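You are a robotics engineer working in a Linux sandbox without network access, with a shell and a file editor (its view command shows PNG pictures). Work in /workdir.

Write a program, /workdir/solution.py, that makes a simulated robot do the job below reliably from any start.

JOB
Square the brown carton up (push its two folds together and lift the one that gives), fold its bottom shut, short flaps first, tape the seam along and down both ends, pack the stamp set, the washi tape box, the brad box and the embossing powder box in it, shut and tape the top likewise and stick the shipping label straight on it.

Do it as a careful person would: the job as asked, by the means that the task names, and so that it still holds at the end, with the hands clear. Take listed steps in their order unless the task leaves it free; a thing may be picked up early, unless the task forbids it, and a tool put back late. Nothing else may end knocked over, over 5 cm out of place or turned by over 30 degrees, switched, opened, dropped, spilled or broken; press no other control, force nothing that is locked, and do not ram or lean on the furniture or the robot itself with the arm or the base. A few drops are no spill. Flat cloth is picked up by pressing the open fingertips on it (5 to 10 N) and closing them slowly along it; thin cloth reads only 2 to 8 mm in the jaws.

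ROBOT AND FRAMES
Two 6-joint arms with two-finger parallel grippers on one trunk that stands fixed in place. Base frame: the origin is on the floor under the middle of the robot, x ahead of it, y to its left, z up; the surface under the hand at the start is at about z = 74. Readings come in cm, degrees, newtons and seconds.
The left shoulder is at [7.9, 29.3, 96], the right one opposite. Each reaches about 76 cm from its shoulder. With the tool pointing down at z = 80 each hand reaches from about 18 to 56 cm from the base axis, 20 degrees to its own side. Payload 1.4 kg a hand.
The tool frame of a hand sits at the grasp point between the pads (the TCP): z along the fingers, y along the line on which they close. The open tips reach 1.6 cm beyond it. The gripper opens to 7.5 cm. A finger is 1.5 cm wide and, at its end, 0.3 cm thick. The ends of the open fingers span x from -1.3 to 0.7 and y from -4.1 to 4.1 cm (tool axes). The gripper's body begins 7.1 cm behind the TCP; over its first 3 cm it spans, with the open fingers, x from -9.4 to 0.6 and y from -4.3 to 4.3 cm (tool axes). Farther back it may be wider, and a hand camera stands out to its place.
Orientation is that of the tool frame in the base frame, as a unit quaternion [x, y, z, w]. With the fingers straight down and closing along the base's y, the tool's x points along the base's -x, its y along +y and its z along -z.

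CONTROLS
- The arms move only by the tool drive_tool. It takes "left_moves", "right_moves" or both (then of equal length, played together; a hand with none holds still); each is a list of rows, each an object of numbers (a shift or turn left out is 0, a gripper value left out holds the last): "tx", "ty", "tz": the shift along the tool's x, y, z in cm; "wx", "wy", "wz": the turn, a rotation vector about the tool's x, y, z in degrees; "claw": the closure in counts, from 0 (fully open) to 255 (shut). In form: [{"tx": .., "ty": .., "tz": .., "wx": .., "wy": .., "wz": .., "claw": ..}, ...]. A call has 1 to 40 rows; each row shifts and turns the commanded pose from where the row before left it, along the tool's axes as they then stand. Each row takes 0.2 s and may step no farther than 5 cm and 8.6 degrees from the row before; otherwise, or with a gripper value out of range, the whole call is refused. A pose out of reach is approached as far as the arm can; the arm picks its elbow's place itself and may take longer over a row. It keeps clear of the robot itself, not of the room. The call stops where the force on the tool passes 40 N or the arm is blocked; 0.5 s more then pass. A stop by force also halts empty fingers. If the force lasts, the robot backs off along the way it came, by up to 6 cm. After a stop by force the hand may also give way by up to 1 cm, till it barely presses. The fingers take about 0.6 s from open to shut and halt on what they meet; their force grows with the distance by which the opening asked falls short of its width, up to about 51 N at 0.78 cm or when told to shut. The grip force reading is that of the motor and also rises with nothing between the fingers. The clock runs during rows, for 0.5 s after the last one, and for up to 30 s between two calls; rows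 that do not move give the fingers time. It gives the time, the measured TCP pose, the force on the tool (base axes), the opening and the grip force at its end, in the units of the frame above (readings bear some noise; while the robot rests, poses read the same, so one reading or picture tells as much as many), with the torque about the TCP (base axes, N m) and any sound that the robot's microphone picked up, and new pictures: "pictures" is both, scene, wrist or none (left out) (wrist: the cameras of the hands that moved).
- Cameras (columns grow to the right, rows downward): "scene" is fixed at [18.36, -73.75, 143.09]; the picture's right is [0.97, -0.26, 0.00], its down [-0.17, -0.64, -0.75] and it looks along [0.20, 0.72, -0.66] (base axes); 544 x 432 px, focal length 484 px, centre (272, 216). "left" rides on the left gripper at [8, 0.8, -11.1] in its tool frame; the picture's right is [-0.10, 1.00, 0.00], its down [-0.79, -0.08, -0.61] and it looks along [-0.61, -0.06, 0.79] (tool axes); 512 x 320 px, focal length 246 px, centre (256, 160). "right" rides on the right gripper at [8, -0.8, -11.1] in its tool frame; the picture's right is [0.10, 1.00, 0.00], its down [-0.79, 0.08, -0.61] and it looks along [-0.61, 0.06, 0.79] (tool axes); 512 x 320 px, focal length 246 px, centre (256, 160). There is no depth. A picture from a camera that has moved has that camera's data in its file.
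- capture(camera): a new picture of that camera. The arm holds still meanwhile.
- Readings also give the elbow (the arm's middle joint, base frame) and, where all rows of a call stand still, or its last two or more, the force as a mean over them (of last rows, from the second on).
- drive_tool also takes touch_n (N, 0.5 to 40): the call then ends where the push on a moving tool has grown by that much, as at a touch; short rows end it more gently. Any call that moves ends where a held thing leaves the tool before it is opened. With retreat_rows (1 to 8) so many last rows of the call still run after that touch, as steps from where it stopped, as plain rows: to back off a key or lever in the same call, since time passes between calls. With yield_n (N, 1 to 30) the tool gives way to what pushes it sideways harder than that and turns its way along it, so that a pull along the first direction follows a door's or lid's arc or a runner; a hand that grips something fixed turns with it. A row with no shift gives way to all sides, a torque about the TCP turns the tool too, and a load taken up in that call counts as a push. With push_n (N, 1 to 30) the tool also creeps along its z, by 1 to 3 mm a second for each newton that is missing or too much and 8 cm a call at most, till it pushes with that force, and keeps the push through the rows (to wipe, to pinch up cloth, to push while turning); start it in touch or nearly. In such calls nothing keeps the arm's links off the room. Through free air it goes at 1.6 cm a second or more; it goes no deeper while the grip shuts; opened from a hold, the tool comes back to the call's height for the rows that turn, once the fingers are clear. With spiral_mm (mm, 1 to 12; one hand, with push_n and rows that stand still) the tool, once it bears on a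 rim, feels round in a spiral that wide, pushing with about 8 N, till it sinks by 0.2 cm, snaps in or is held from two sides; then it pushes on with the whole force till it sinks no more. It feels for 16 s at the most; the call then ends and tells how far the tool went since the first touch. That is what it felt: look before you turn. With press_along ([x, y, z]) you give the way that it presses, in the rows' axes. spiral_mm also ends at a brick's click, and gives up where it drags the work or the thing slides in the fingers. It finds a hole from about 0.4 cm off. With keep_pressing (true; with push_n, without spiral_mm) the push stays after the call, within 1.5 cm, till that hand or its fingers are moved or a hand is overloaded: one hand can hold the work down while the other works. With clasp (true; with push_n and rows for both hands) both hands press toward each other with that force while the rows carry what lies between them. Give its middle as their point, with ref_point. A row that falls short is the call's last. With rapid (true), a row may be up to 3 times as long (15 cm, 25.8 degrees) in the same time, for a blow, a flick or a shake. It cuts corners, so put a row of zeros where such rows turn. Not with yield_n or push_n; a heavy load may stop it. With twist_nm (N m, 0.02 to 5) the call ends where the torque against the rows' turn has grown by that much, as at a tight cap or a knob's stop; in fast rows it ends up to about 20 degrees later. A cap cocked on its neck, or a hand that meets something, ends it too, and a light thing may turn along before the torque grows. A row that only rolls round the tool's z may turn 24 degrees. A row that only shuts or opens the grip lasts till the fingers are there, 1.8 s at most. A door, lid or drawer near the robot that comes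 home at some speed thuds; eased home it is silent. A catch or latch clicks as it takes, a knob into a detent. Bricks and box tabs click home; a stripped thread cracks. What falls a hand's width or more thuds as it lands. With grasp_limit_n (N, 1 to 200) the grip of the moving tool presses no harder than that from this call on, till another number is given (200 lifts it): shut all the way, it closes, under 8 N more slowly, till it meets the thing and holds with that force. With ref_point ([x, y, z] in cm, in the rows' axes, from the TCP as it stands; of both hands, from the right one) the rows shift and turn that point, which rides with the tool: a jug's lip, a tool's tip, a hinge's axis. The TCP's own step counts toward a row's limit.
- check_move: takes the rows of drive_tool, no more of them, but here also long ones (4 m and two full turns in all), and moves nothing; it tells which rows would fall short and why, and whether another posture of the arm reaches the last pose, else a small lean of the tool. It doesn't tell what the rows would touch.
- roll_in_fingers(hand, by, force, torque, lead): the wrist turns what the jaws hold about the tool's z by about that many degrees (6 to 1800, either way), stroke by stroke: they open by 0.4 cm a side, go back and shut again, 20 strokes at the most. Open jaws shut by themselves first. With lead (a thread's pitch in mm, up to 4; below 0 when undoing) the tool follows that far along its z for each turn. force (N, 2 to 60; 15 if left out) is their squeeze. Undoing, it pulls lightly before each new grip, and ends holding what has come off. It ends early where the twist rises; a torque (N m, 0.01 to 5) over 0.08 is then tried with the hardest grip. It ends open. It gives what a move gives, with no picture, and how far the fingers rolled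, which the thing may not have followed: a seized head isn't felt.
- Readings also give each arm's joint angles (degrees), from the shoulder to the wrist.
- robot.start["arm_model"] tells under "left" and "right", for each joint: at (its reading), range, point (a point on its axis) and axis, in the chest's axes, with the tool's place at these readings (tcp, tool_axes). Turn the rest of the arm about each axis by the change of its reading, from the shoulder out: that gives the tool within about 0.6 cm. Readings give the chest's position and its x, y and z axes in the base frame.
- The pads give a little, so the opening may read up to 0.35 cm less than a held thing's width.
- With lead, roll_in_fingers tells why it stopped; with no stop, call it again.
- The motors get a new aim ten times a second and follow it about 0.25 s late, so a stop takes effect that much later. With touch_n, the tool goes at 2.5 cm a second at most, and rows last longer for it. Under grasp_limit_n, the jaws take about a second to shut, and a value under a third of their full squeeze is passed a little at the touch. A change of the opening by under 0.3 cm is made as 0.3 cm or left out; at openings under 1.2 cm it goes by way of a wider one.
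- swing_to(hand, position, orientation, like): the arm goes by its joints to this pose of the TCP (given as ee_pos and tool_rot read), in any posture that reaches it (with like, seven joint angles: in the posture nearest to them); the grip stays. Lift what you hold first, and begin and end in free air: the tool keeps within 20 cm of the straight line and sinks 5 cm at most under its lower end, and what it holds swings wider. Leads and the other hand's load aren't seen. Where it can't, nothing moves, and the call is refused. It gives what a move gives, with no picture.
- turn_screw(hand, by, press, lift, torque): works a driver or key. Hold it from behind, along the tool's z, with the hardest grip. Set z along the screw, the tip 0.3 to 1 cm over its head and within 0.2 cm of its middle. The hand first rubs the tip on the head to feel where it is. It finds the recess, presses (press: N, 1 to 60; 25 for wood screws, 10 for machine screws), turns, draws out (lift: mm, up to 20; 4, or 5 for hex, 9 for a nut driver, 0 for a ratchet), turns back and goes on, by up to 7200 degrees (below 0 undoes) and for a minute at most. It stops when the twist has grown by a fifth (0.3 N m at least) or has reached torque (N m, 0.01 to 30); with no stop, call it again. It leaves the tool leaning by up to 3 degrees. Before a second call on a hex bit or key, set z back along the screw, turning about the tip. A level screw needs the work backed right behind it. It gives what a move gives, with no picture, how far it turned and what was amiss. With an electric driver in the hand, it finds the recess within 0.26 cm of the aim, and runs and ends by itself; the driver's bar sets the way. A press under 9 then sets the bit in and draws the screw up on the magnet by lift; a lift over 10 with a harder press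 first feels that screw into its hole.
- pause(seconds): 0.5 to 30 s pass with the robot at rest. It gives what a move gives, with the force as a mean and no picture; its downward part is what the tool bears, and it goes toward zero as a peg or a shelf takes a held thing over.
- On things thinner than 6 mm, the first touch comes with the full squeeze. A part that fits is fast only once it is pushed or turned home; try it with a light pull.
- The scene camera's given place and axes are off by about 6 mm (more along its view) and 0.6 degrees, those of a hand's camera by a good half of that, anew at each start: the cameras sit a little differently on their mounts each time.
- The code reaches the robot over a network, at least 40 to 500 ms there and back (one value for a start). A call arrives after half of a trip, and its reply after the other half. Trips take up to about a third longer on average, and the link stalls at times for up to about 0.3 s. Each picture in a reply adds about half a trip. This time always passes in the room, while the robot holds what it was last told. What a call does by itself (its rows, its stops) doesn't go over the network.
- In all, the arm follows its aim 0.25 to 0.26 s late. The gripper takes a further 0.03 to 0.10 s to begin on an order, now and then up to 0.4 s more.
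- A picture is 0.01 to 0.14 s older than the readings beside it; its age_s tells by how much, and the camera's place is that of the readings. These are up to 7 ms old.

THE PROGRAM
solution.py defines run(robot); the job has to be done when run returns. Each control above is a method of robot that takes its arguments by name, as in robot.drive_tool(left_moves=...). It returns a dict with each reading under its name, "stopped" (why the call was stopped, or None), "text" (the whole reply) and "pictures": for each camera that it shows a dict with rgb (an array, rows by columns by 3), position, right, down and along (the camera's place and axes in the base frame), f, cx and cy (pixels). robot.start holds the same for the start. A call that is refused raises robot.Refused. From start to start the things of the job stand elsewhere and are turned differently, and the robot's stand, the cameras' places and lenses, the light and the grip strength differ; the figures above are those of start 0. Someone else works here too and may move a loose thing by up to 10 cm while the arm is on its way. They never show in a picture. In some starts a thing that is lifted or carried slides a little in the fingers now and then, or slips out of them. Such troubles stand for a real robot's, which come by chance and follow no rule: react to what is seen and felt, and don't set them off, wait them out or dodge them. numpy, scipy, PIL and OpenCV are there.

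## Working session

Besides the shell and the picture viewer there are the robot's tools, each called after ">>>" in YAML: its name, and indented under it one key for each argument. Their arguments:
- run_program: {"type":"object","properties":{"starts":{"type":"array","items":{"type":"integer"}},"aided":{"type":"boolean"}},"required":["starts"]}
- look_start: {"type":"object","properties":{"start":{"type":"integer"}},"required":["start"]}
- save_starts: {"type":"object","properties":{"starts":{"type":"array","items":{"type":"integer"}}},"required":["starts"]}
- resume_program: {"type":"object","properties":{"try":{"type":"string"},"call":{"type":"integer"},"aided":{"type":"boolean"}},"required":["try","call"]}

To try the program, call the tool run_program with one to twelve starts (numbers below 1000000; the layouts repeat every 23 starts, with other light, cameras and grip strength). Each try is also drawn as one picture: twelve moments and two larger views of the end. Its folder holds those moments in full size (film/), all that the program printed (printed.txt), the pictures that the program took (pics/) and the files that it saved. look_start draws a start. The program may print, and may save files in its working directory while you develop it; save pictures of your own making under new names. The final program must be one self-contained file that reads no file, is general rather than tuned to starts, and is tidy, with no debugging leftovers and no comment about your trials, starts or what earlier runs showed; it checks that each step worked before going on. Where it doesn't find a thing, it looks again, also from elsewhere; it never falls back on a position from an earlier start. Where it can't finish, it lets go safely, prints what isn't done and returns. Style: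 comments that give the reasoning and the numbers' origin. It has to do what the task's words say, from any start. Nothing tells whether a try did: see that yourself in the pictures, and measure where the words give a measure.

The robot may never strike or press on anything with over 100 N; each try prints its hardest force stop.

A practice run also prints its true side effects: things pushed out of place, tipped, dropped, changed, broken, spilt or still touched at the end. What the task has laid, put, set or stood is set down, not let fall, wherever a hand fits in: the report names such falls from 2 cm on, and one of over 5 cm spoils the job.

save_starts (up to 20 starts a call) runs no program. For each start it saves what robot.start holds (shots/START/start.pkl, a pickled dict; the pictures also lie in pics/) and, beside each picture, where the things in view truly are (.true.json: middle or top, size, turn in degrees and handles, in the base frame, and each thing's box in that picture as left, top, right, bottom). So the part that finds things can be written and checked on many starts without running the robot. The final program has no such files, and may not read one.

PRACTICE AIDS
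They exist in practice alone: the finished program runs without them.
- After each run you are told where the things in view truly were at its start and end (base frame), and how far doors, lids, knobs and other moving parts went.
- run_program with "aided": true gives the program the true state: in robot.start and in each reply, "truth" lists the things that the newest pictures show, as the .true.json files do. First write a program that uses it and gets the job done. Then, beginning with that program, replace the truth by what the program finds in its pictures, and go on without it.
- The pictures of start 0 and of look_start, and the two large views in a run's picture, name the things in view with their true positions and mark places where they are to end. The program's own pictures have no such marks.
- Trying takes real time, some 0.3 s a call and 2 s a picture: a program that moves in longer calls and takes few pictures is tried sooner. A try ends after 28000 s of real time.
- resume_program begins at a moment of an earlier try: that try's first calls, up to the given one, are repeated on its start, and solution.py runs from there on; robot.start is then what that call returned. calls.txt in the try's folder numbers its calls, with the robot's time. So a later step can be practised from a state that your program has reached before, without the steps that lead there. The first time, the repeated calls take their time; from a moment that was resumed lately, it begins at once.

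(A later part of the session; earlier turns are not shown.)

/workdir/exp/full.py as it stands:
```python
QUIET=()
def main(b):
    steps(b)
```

```bash
cd /workdir && ls && wc -l src/*.py exp/common.py exp/full.py && cat src/f_carton.py
```

```text
bak
exp
old
pics
runs
shots
solution.py
src
start0
tools
v
   163 src/a_kin.py
   142 src/arm0.py
   369 src/b_arm.py
   135 src/c_things.py
   295 src/d_see.py
    85 src/dev.py
   400 src/e_bench.py
   453 src/f_carton.py
   344 src/g_tape.py
   374 src/h_pack.py
   101 src/i_job.py
   119 src/kin.py
    45 exp/common.py
     3 exp/full.py
  3028 total


# ------------------------------------------------------------------ the carton

END = LENGTH / 2 + CARD  # from the carton's middle to the outside of a short wall
LEFT_TILT, RIGHT_TILT = 30, 25  # so far outward the fingers lean at the folds
KEPT = 0.55  # the share of a bend that a crease keeps
WRIST_TURN = 55  # of a quarter turn the hands make so much; the table does the rest as the carton lands on an edge
OFF_MIDDLE = 3.2  # 1.2 cm short of a flap's crease


def blend(a, b, share):
    """The carton part of the way from one place on the table to another."""
    return a.placed(a.p + share * (b.p - a.p), heading(a.R) + share * wrap(heading(b.R) - heading(a.R)))


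class CartonWork(Bench):
    squarings = 0

    def both(self, aim, *keys):
        return {arm: [aim(arm, *key) for key in keys] for arm in self.arms}

    def begin(self, aim, hover, near, outcomes=(), claws=None):
        """Bring both hands up to the carton and see that it has stayed put; it may be left in any of the outcomes."""
        self.go({arm: aim(arm, *hover) for arm in self.arms}, claws or dict.fromkeys(self.arms, 0))
        self.check_carton()
        self.watched, self.doubts = [], list(outcomes)
        self.move(self.both(aim, near))
        self.settle(*self.arms)

    def places(self, carton, yaws, near):
        """The carton at each free place on the table, those near the given spot and of the first yaws first."""
        def cost(place):
            return math.hypot(1.3 * (place[0] - near[0]), place[1] - near[1]) + 1.5 * yaws.index(place[2])

        boxes = self.obstacles(self.carton)[1:] + STAND
        shapes = {yaw: carton.placed(O, yaw).balls() for yaw in yaws}
        for x, y, yaw in sorted(itertools.product(np.arange(28, 56, 2.0), np.arange(-36, 4, 2.0), yaws), key=cost):
            balls = shapes[yaw] + (x, y, 0, 0)
            if x > self.near_edge + 8 + abs(yaw) / 15 and clearance(balls, boxes) > 1.2:
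                yield carton.placed((x, y), yaw)

    # ------------------------------------------------------------------ squaring

    def fold_aim(self, arm, carton, way, shear, force=0.0, rise=0.0, lean=0.0, down=0.0, gap=0.0):
        """A fingertip's edge on a fold, with the front wall risen about its right crease.

        The walls only part if the push is level with the creases. So the fingers lean outward, and the
        right ones are opened till the inner tip is 0.84 cm up when the outer one stands on the table.
        """
        offset, pitch, width = way
        G = Rz(heading(carton.R))
        e, d = G[:, 0], -G[:, 1]
        foot = V(*carton.p[:2], TABLE + CARD) + (LENGTH - WIDTH * cos(carton.shear)) / 2 * d
        left = foot + LENGTH * (sin(rise) * Z - cos(rise) * d)
        right = foot + WIDTH * (sin(shear - rise) * Z + cos(shear - rise) * d)
        tilt = LEFT_TILT if arm is self.left else -RIGHT_TILT
        R = frame(np.tan(np.radians(tilt)) * d + np.tan(np.radians(pitch)) * e - Z, -e)
        at = V(0.4 if pitch else -0.3, -arm.sign * (width / 2 + 0.3), 1.6)
        push = arm.sign * force * unit(right - left)
        if arm is self.left:
            return Aim(left + offset * e - gap * d, turn(-lean * e) @ R, at, push * (1, 1, not down) - down * Z)
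        return Aim(right + offset * e + gap * d, R, at, push - down * Z * (shear < 5))

    def plan_squaring(self, carton):
        """Where along the folds both hands have room, and how far each must pitch. Pushes out of line would spin it."""
        shear, boxes = carton.shear, self.obstacles(self.carton)[1:]
        states = [(shear, 0, 0, -LEFT_TILT * (shear < 20), 0, 0.7), (90,), (125, 0, 24, 12), (156, 0, 43, 12)]
        states += [(2, 4, 0, -LEFT_TILT, 2.5, -2), (2, 22, 0, 0, 7)] if shear < 20 else [(shear, 2)]

        def rate(arm, way):
            aims = [self.fold_aim(arm, carton, way, *state) for state in states]
            return self.rate(arm, aims + [aims[0].moved(7 * Z)], boxes, (), way[2])

        def plan(offset):
            found = {arm: best([(offset, pitch, (arm is self.right) * (1.4 + pitch**2 / 3000)) for pitch in (0, 10, 20, 30)],
                               functools.partial(rate, arm), 2.6) for arm in self.arms}
            return {arm: way for arm, (way, _) in found.items()}, min(rating for _, rating in found.values())

        return best(map(plan, (0, 1.5, -1.5, 3, -3)), lambda plan: plan[1], 2.6)[0]

    def drag_aim(self, arm, flat, way, force=0.0):
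        along, pitch = way
        p = V(*flat.p[:2], TABLE + 1.1) + Rz(heading(flat.R)) @ V(along, 11 * arm.sign, 0)
        out = Rz(math.degrees(math.atan2(*(p - shoulder(arm.sign))[1::-1])))
        return Aim(p, out @ Ry(-pitch) @ DOWN, TIP, -force * Z)

    def drag(self, goal):
        """Pull the flat carton along under two fingertips, which grip it better than the table does."""
        flat, ways, tops = self.carton, {}, dict.fromkeys(self.arms, 0)
        for arm in self.arms:
            ways[arm], rating = best(itertools.product((0, -3, -8), (10, 25, 40, 55)), lambda way: self.rate(
                arm, [self.drag_aim(arm, place, way).moved(up * Z) for place in (flat, goal) for up in (0.5, 7)],
                self.obstacles(self.carton)[1:]), 3)

        def aim(arm, share, up, force=0):
            aim = self.drag_aim(arm, blend(flat, goal, share), ways[arm], force)
            return aim.moved((tops[arm] + up) * Z, aim.push)

        self.begin(aim, (0, 7), (0, 1))
        tops = self.land({arm: aim(arm, 0, 0) for arm in self.arms})
        self.move(self.both(aim, (0, 0, 3.5), (0.5, 0, 3.5), (1, 0, 3.5)), step=0.8)
        for _ in range(3):  # the soft arms trail by some cm under the pull
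            self.move({arm: arm.aim.moved((aim(arm, 1, 0).p - arm.point()) * (X + Y), arm.aim.push) for arm in self.arms}, step=0.8)
            self.note("drag", *[aim(arm, 1, 0).p - arm.point() for arm in self.arms])
        self.move(self.both(aim, (1, 0, 3.5), (1, 0)), step=0.8)
        self.carton = goal
        self.move(self.both(aim, (1, 7)))

    def square_up(self, least=76):
        """Open the carton, from a place where both hands have room, till it stands square by itself."""
        for attempt in range(7):
            self.know_carton()
            if self.carton.shear > least:
                return
            if self.carton.shear < 20 and self.plan_squaring(self.carton)[1] < (1 if attempt < 2 else -0.5):
                spots = self.places(self.carton, (0, -10, 10, -20), V(38, -18))
                goal, rating = best(itertools.islice(spots, 60), lambda flat: self.plan_squaring(flat)[1], 2.2)
                if rating > self.plan_squaring(self.carton)[1] + 0.5:
                    self.drag(goal)
                    continue
            self.square()
        raise Trouble("the carton does not stay square")

    def square(self):
        """Push the folds together, lift the right one, and bend the walls past square as they spring back."""
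        carton, found = self.carton, dict.fromkeys(self.arms, O)
        ways, rating = self.plan_squaring(carton)
        if rating < -0.5:
            raise NoRoom("no room at the carton's folds")
        # 2 mm off the crease's height halves the opening moment, so further tries feel a little above and below.
        force, wider = ((20, 0), (24, -0.3), (24, 0.3))[self.squarings % 3]
        ways[self.right] += V(0, 0, wider)
        self.squarings += carton.shear < 20

        def aim(arm, *state, up=0):
            aim = self.fold_aim(arm, carton, ways[arm], *state)
            return aim.moved(found[arm] + up * Z, aim.push)

        def start(arm, up, down=0):
            return aim(arm, carton.shear, 0, 0, upright, down, 0.7, up=up)

        def missed(arm, axis):
            return (arm.point() - aim(arm, 2).p) @ axis * axis

        left, right, along, upright = *self.arms, Rz(heading(carton.R))[:, 1], -LEFT_TILT * (carton.shear < 20)
        self.begin(start, (7,), (1,), map(carton.sheared, (2, 25, 50, 70, 87)), {arm: ways[arm][2] for arm in self.arms})
        self.land({arm: start(arm, 0) for arm in self.arms}, 4)
        self.move({arm: arm.aim.moved(O, start(arm, 0, 4).push) for arm in self.arms})
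        if carton.shear < 20:
            # Leaning fingers wedge when they slide on the table. So the right ones stand still as a stop, and the
            # left ones bring the carton up to them upright.
            found = {left: missed(left, Z), right: missed(right, Z) + missed(right, along)}
            self.move({left: aim(left, 2, 4, 0, upright, 2.5, found[right] @ along - 1), right: aim(right, 2, 0, 0, 0, 7)}, step=0.4)
            self.note("touch", *[arm.point() - aim(arm, 2).p for arm in self.arms], *found.values())
            found[left] = found[left] + missed(left, along)
            self.move({left: aim(left, 2, 4, 0, 0, 3, up=0.3)}, swing=3)
            found = {arm: found[arm] + missed(arm, Z) + missed(arm, along) for arm in self.arms}
            self.note("touch", *found.values(), norm(left.point() - right.point()))
            for shear, pushes in ((2, (7, 2)), (2, (13, 10)), (2, (force, force)), (12, (force, force))):
                self.move({arm: aim(arm, shear, push, 0, 0, 7) for arm, push in zip(self.arms, pushes)}, step=0.4)
                self.note("lift", *[arm.point() - arm.aim.p for arm in self.arms])
                if left.point()[2] > left.aim.p[2] + 0.4 or norm(left.point() - right.point()) < 32.3:
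                    raise Trouble("a fingertip is not on its fold")
        # The toggle needs less and less force as it opens.
        rising = [(shear, force, 0, 0, 3) for shear, force in ((20, 14), (30, 9), (45, 6), (60, 4), (72, 2))]
        self.move(self.both(aim, *[s for s in rising if s[0] > carton.shear], (88, 2, 2, 12)), step=1.2)
        self.note("up", *[arm.point() - arm.aim.p for arm in self.arms])
        # The creases keep about 0.6 of their greatest bend, and more the longer it lasts.
        self.move(self.both(aim, *[(s, 1.5, 2 + 0.6 * (s - 88), 12) for s in np.linspace(100, 156, 5)]), step=1.2)
        self.note("over", *[arm.point() - arm.aim.p for arm in self.arms])
        self.pause(8)
        self.move(self.both(aim, *[(s, 1, 2 + 0.6 * (s - 100), 12) for s in np.linspace(144, 100, 4)],
                            (92, 0, 0, 12), (84, 0, 0, 12, 0, 1.2)), step=1.2)
        self.carton = carton.sheared(87)
        self.move({arm: arm.aim.moved(carton.R @ V(5, 3 * arm.sign, 0)) for arm in self.arms})

    # ------------------------------------------------------------------ carrying

    @staticmethod
    def clamp_aim(arm, carton, way, p, yaw, tumble, gap=0.0, force=0.0, down=0.0):
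        """The flat back of the shut fingers on a short wall; their edges, and their ends from 45 degrees on, would slip.

        Two pushes that are not in line shear an open tube, so they are set off to open it rather than close it.
        """
        lean, pitch = way
        G = Rz(yaw)
        axes = G @ Ry(tumble) @ Rz(-heading(carton.R)) @ carton.R
        R = turn(min(carton.shear - 87, 0) * axes[:, 2]) @ G @ Ry(min(tumble, WRIST_TURN) - pitch) @ Rx(-arm.sign * lean) @ DOWN
        return Aim(p + arm.sign * axes @ V(-0.4 * carton.is_tube(), END + gap, 0), R, V(0, -0.3 * arm.sign, 1.6),
                   -arm.sign * force * G[:, 1] - down * Z)

    @staticmethod
    def carry_path(start, goal, tumble):
        """The point between the fingertips, the yaw and the tumble on the way.

        To tumble, it is held off its middle toward the end that goes up, so that its weight turns it the right way.
        """
        a, b = heading(start.R), heading(goal.R)
        if not tumble:
            return [(start.p + share * (goal.p - start.p) + up * Z, a + share * (b - a), 0)
                    for share, up in ((0, 0), (0, 1), (0.33, 1), (0.67, 1), (1, 1), (1, 0.4), (1, 0))]
        first, last = start.p - OFF_MIDDLE * Rz(a)[:, 0], goal.p + OFF_MIDDLE * Z
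        corners = (goal.corners() - last) @ Rz(b)
        edge = corners[np.argmin(corners @ Ry(WRIST_TURN - 90)[2])] * (1, 0, 1)
        landing = [(last + Rz(b) @ (edge - Ry(angle - 90) @ edge), b, angle) for angle in (WRIST_TURN, 68, 80, 90)]
        high = TABLE + norm(edge) + 0.8
        return [(first, a, 0), (first + 2 * Z, a, 0.1 * WRIST_TURN)] + [
            (V(*(first + share * (landing[0][0] - first))[:2], high - low), a + share * (b - a), turned * WRIST_TURN)
            for share, low, turned in ((0.1, 1.5, 0.5), (0.5, 0, 0.8), (1, 0, 1))] + landing

    def plan_carry(self, start, goal, tumble):
        path, boxes, ways, ratings = self.carry_path(start, goal, tumble), self.obstacles(self.carton), {}, []
        shape = start.balls()
        shape[:, :3] = (shape[:, :3] - path[0][0]) @ Rz(path[0][1])
        swept = np.vstack([np.c_[p + shape[:, :3] @ (Rz(yaw) @ Ry(min(over + swing, tumble))).T, shape[:, 3]]
                           for p, yaw, over in path[2:-1] for swing in {0, tumble / 3}])
        ratings.append(4 * clearance(swept, boxes[1:] + STAND))
        pitches = (45, 35, 55, 25, 65) if tumble else (15, 0, 30, 45, -15, 60)
        for arm in self.arms:
            def rate(way):
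                aims = [self.clamp_aim(arm, start, way, *key) for key in (path[-1] + (0, 7), path[0] + (2,), path[4], path[-1] + (2,))]
                rating = self.rate(arm, aims + [backed(aims[1], 5), backed(aims[3], 5)], boxes)
                if way[0] < 30:  # so upright a hand may bear on the carton with more than its fingertips
                    return min(rating, 2, self.rate(arm, [self.clamp_aim(arm, start, way, *path[0])], (), start.boxes()))
                return rating

            if min(ratings) < 0:
                break
            ways[arm], rating = best(itertools.product((38, 30, 24), pitches), rate, 2.6)
            ratings.append(rating)
        return ways, min(ratings)

    def carry(self, goal, tumble=0):
        """Clamp the carton between the hands and set it down as the goal, tumbled about its length."""
        start = self.carton
        ways, rating = self.plan_carry(start, goal, tumble)
        if len(ways) < 2 or rating < -0.5:
            raise NoRoom("no room to take the carton between the hands")
        path, grip = self.carry_path(start, goal, tumble), 4.5 if start.is_tube() else 7

        def aim(arm, key, gap, force=0, down=0, back=0):
            aim = self.clamp_aim(arm, start, ways[arm], *key, gap, force, down)
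            return backed(aim, back) if back else aim

        self.begin(aim, (path[0], 2, 0, 0, 5), (path[0], 2), (start, goal))
        self.move(self.both(aim, (path[0], 0), (path[0], 0, grip)), step=0.6)
        span = norm(self.left.point() - self.right.point())
        self.note("clamp", span, list(ways.values()), *[arm.point() - arm.aim.p for arm in self.arms])
        if abs(span - 2 * END) > 2.5:
            raise Trouble("the hands did not meet the carton's ends")
        self.move(self.both(aim, *[(key, 0, grip) for key in path[1:5]]), step=1.2, swing=4)
        self.note("carried")
        self.move(self.both(aim, *[(key, 0, grip, 1) for key in path[5:]]), step=0.8)
        self.note("carried")
        self.move(self.both(aim, (path[-1], 0), (path[-1], 2.5)), step=0.6)
        self.carton = goal
        self.move(self.both(aim, (path[-1], 2.5, 0, 0, 5)))

    def bring(self, rate, yaws, near, enough=1):
        """Have the carton at a place that rates well for what comes next."""
        for _ in range(3):
            self.know_carton()
            here = rate(self.carton)
            if here > enough:
                return

            def worth(goal):
                rating = rate(goal)
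                return min(rating, self.plan_carry(self.carton, goal, 0)[1] + 1) if rating > max(here, 0) else rating

            goal, rating = best(itertools.islice(self.places(self.carton, yaws, near), 250), worth, 2)
            self.note("bring", here, goal, rating)
            if rating < max(here + 0.5, 0):
                break
            self.carry(goal)
        self.know_carton()
        if rate(self.carton) < -0.3:
            raise NoRoom("no place for the carton where the hands have room")

    def plan_tumble(self, carton, tries):
        goals = self.places(carton.moved(O, carton.R @ Ry(90)), (round(heading(carton.R)), -5), carton.p)
        return best(itertools.islice(goals, tries), lambda goal: self.plan_carry(carton, goal, 90)[1], 2)

    def upend(self):
        """Quarter turns about its length, the upper side away from the robot, till the end in hand is up."""
        for _ in range(6):
            self.know_carton()
            if self.carton.R[2, 2] > 0.9:
                return
            if self.carton.is_tube():
                self.square_up(70)  # lying, it sags under its own weight
            self.bring(lambda carton: self.plan_tumble(carton, 2)[1], (-5, -15, 5), V(40, -14))
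            self.carry(self.plan_tumble(self.carton, 12)[0] or self.carton, 90)
        raise Trouble("the carton does not stand on its end")

    # --------------------------------------------------------------------- flaps

    @staticmethod
    def flap_aim(arm, carton, way, angle, lever, force=0.0, gap=0.0):
        """A fingertip on the outer face of a flap that stands at this angle, so far from its crease.

        The left hand has the left short flap or the far long one, the right hand the opposite one.
        """
        short, offset, R = way
        out = arm.sign * (Y if short else X)
        crease = out * (LENGTH if short else WIDTH) / 2 + offset * (X if short else Y) + (HEIGHT / 2 - 0.4 * short) * Z
        normal, reach = cos(angle) * out + sin(angle) * Z, cos(angle) * Z - sin(angle) * out
        return Aim(carton.p + carton.R @ (crease + lever * reach + (0.5 + gap) * normal), carton.R @ R @ DOWN,
                   TIP if short else V(0.4, 0, 1.6), -force * carton.R @ (normal + 0.14 * cos(angle) * reach))

    def plan_pair(self, carton, options, keys, walls=()):
        ways, ratings = {}, []
        boxes = self.obstacles(self.carton) + [carton.boxes()[k] for k in walls]
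        for arm in self.arms:
            ways[arm], rating = best(options[arm], lambda way: self.rate(
                arm, [self.flap_aim(arm, carton, way, *key) for key in keys], boxes), 2.6)
            ratings.append(rating)
        gap = self.apart({arm: self.flap_aim(arm, carton, ways[arm], 90, 4.8) for arm in self.arms})
        return ways, min(*ratings, 2 * (gap - 1))

    def plan_shorts(self, carton, spread=0):
        """The backs of the fingers push, since their edges slip; 2.8 cm off the middle the hand fits between the long flaps."""
        options = {arm: [(True, -2.8, Ry(-pitch) @ Rx(-arm.sign * lean)) for lean in leans for pitch in (10, 22, 34)]
                   for arm, leans in zip(self.arms, ((40, 50, 60), (30, 20, 12)))}
        return self.plan_pair(carton, options, ((-spread, 6.2, 0, 5), (-spread, 6, 3), (45, 5.3, 4), (95, 4.8, 4)), (4, 6))

    def plan_longs(self, carton):
        """The hands lean apart, but push at the same place along the seam, or the carton would spin."""
        turns = {self.left: [(out, along, roll) for along in (40, 52, 62) for out, roll in ((15, 90), (8, 50), (0, 0))],
                 self.right: [(15, along, roll) for roll in (90, 75, 60) for along in (40, 32, 50)]}

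        def plan(y):
            options = {arm: [(False, y, Rx(-arm.sign * along) @ Ry(arm.sign * out) @ Rz(-arm.sign * roll))
                             for out, along, roll in turns[arm]] for arm in self.arms}
            return self.plan_pair(carton, options, ((0, 6.2, 0, 5), (0, 6, 5), (45, 5.3, 6), (90, 4.8, 7)))

        return best(map(plan, (0, 3, 5.5)), lambda plan: plan[1], 2.2)[0]

    def fold_pair(self, plan):
        """Fold two opposite flaps by turns: one push alone slides the carton, and of two equal ones only one gives.

        So one fingertip pushes near its flap's edge, while the other bears against its own near the crease.
        """
        carton, (ways, rating) = self.carton, plan
        short = ways[self.left][0]
        if rating < -0.5:
            raise Trouble("the flaps are out of reach")
        self.note("ways", [rotvec(way[2]) for way in ways.values()], ways[self.left][1], rating)
        # A short crease gives at about 12 N cm, a long one at 25; a tip with force to spare would run off the edge.
        high, low, force, full = (5.1, 3, 2.3, 3.5) if short else (5.9, 3.3, 5, 5)
        across, rests = carton.R[:, int(short)], dict(zip(self.arms, np.minimum(carton.flaps[0, short::2], 40)))

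        def aim(arm, *key):
            return self.flap_aim(arm, carton, ways[arm], *key)

        def rested(arm, lever, gap):
            return aim(arm, rests[arm], lever, 0, gap)

        def loaded(arm, share):
            """Where the flap stands once it bears so much of the load that it was last bent with."""
            return rests[arm] + 4 + share * max(0, rests[arm] * (1 / KEPT - 1))

        def reached(arm):
            """The flap's angle by the fingertip on it."""
            p = arm.point() - aim(arm, 0, 0, 0, -0.5).p
            if math.hypot(p @ across, p[2]) > FLAP + 0.1:
                raise Trouble("a fingertip slid off its flap")
            self.note("pair", arm.side, math.degrees(math.atan2(-arm.sign * p @ across, p[2])) + 5, math.hypot(p @ across, p[2]), carton, carton.R.T @ (arm.point() - arm.aim.p))
            return math.degrees(math.atan2(-arm.sign * p @ across, p[2])) + 5

        self.begin(rested, (high, 5), (high, 1.5), [carton.folded(int(short), *pair) for pair in itertools.product((15, 50), repeat=2)])
        for arm, goal in ((self.right, 34), (self.left, 52), (self.right, 66), (self.left, 68)):
            stop, push, angle = self.other(arm), force, loaded(arm, 1)
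            held = loaded(stop, 0.67)
            post = aim(stop, held, low, 1)

            def brace(angle, push):
                return post.moved(O, post.push * np.clip(push * cos(angle) / cos(held), 1.5, 1.4 * full))

            self.move({arm: [rested(arm, high, 0.5), rested(arm, high, 0), aim(arm, angle, high, 0.7 * push)],
                       stop: [rested(stop, low, 0.5), rested(stop, low, 0), brace(angle, 0.7 * push)]}, step=0.8)
            origin, angle = carton.p - stop.point() @ across * across, reached(arm)
            while angle < goal:
                self.move({arm: aim(arm, min(92, angle + 12), high - angle / 120, push), stop: brace(angle + 6, push)}, step=0.7)
                carton.p = origin + stop.point() @ across * across  # if it slides, the bracing tip goes with it
                before, angle = angle, reached(arm)
                push += 0.7 * (angle < before + 5)
                if push > 2 * full:
                    raise Trouble("the flaps jam")
            rests[arm] = KEPT * angle
            self.move({arm: rested(arm, high - 0.4, 0.5), stop: rested(stop, low, 0.5)}, step=0.8)
        # From here on the pushes point down enough for the table to hold the carton.
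        self.move(self.both(rested, (5.1, 0.5)), step=0.8)
        self.move(self.both(aim, (60, 5.1, 0.5 * full), (75, 5.1, full)), step=0.7)
        for push in full * V(1.3, 1.6, 2):
            self.move(self.both(aim, (90, 5.1, push)), step=0.7)
            self.note("flat")
            if min(reached(arm) for arm in self.arms) > 84:
                break
        if min(reached(arm) for arm in self.arms) < 72:
            raise Trouble("the flaps do not lie down")
        self.pause(1 if short else 8)
        self.move(self.both(aim, (90, 4.8, 3), (70, 5, 2), (45, 5, 0, 1), (25, 6.2, 0, 4)), step=1)
        carton.flaps[0, short::2] = 54

    @staticmethod
    def deep_aim(arm, carton, inward, up, out=0.0, down=0.0):
        """A fingertip so far in from a short wall and above the rim, with room to go down inside.

        The left hand, which has far to reach, leans over the wall with the straight edge of its fingers.
        The right one stands upright across the carton; only high up can it lean, and there it must.
        """
        G, high = carton.R, np.clip((up + 1) / 6, 0, 1.5)
        if arm.sign > 0:
            x, R = -1.2, Rx(-np.clip(45 + 5 * up, 24, 45)) @ Rz(-90)
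        else:
            x, R = -2.8, Ry(-22 * high) @ Rx(2 + 10 * high)
        return Aim(carton.p + G @ V(x, arm.sign * (LENGTH / 2 - inward), HEIGHT / 2 + up), G @ R @ DOWN,
                   V(0.2, 0, 1.6), G @ V(0, arm.sign * out, -down))

    def rate_deep(self, carton):
        return min(self.rate(arm, [self.deep_aim(arm, carton, *key) for key in ((3, 9), (4, 4), (4, 0.5), (2.4, -4.5))],
                             self.obstacles(self.carton)) for arm in self.arms)

    def bend_shorts(self, most, dwell):
        """A crease keeps about 0.6 of its greatest bend, so the short flaps are pushed far down inside."""
        carton = self.carton

        def aim(arm, *key):
            return self.deep_aim(arm, carton, *key)

        lever = 5.4
        deepest = (lever * sin(most) - 0.5 * cos(most), lever * cos(most) + 0.5 * sin(most) - 0.4, -4 * cos(most), 4 * sin(most))
        self.begin(aim, (3, 9), (4, 4.5), [carton.folded(1, 60, 60)])
        self.move(self.both(aim, (4.5, 2.5, 0, 1), (4.5, 0.5, 0, 2), (4, -1.5, 0, 3), deepest), step=1)
        self.note("shorts", *[carton.R.T @ (arm.point() - arm.aim.p) for arm in self.arms])
        self.move(self.both(aim, (4, 0.5), (4, -1.5, 0, 2), deepest), step=1)
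        self.pause(dwell)
        self.move(self.both(aim, (3.5, -1), (4, 4), (3, 9)), step=1.5)
        carton.flaps[0, 1::2], carton.shear = 88, 90

    def spread_shorts(self):
        """The hand with its camera is longer than the carton, so the short flaps have to lean out."""
        carton, ways = self.carton, self.plan_shorts(self.carton, 40)[0]

        def aim(arm, angle, lever, force=0, gap=0):
            return self.flap_aim(arm, carton, ways[arm], angle, lever, -force, -1 - gap)

        self.begin(aim, (0, 11, 0, 2), (0, 8.5, 0, 2), [carton.folded(1, 0, 0)])
        self.move(self.both(aim, (0, 5.5, 0, 2), (0, 5.5), *[(-angle, 5.5, 3) for angle in (10, 30, 50, 65)]), step=1)
        self.move(self.both(aim, (-35, 5.5), (-10, 8), (0, 11)), step=1.5)
        carton.flaps[0, 1::2] = -26
```

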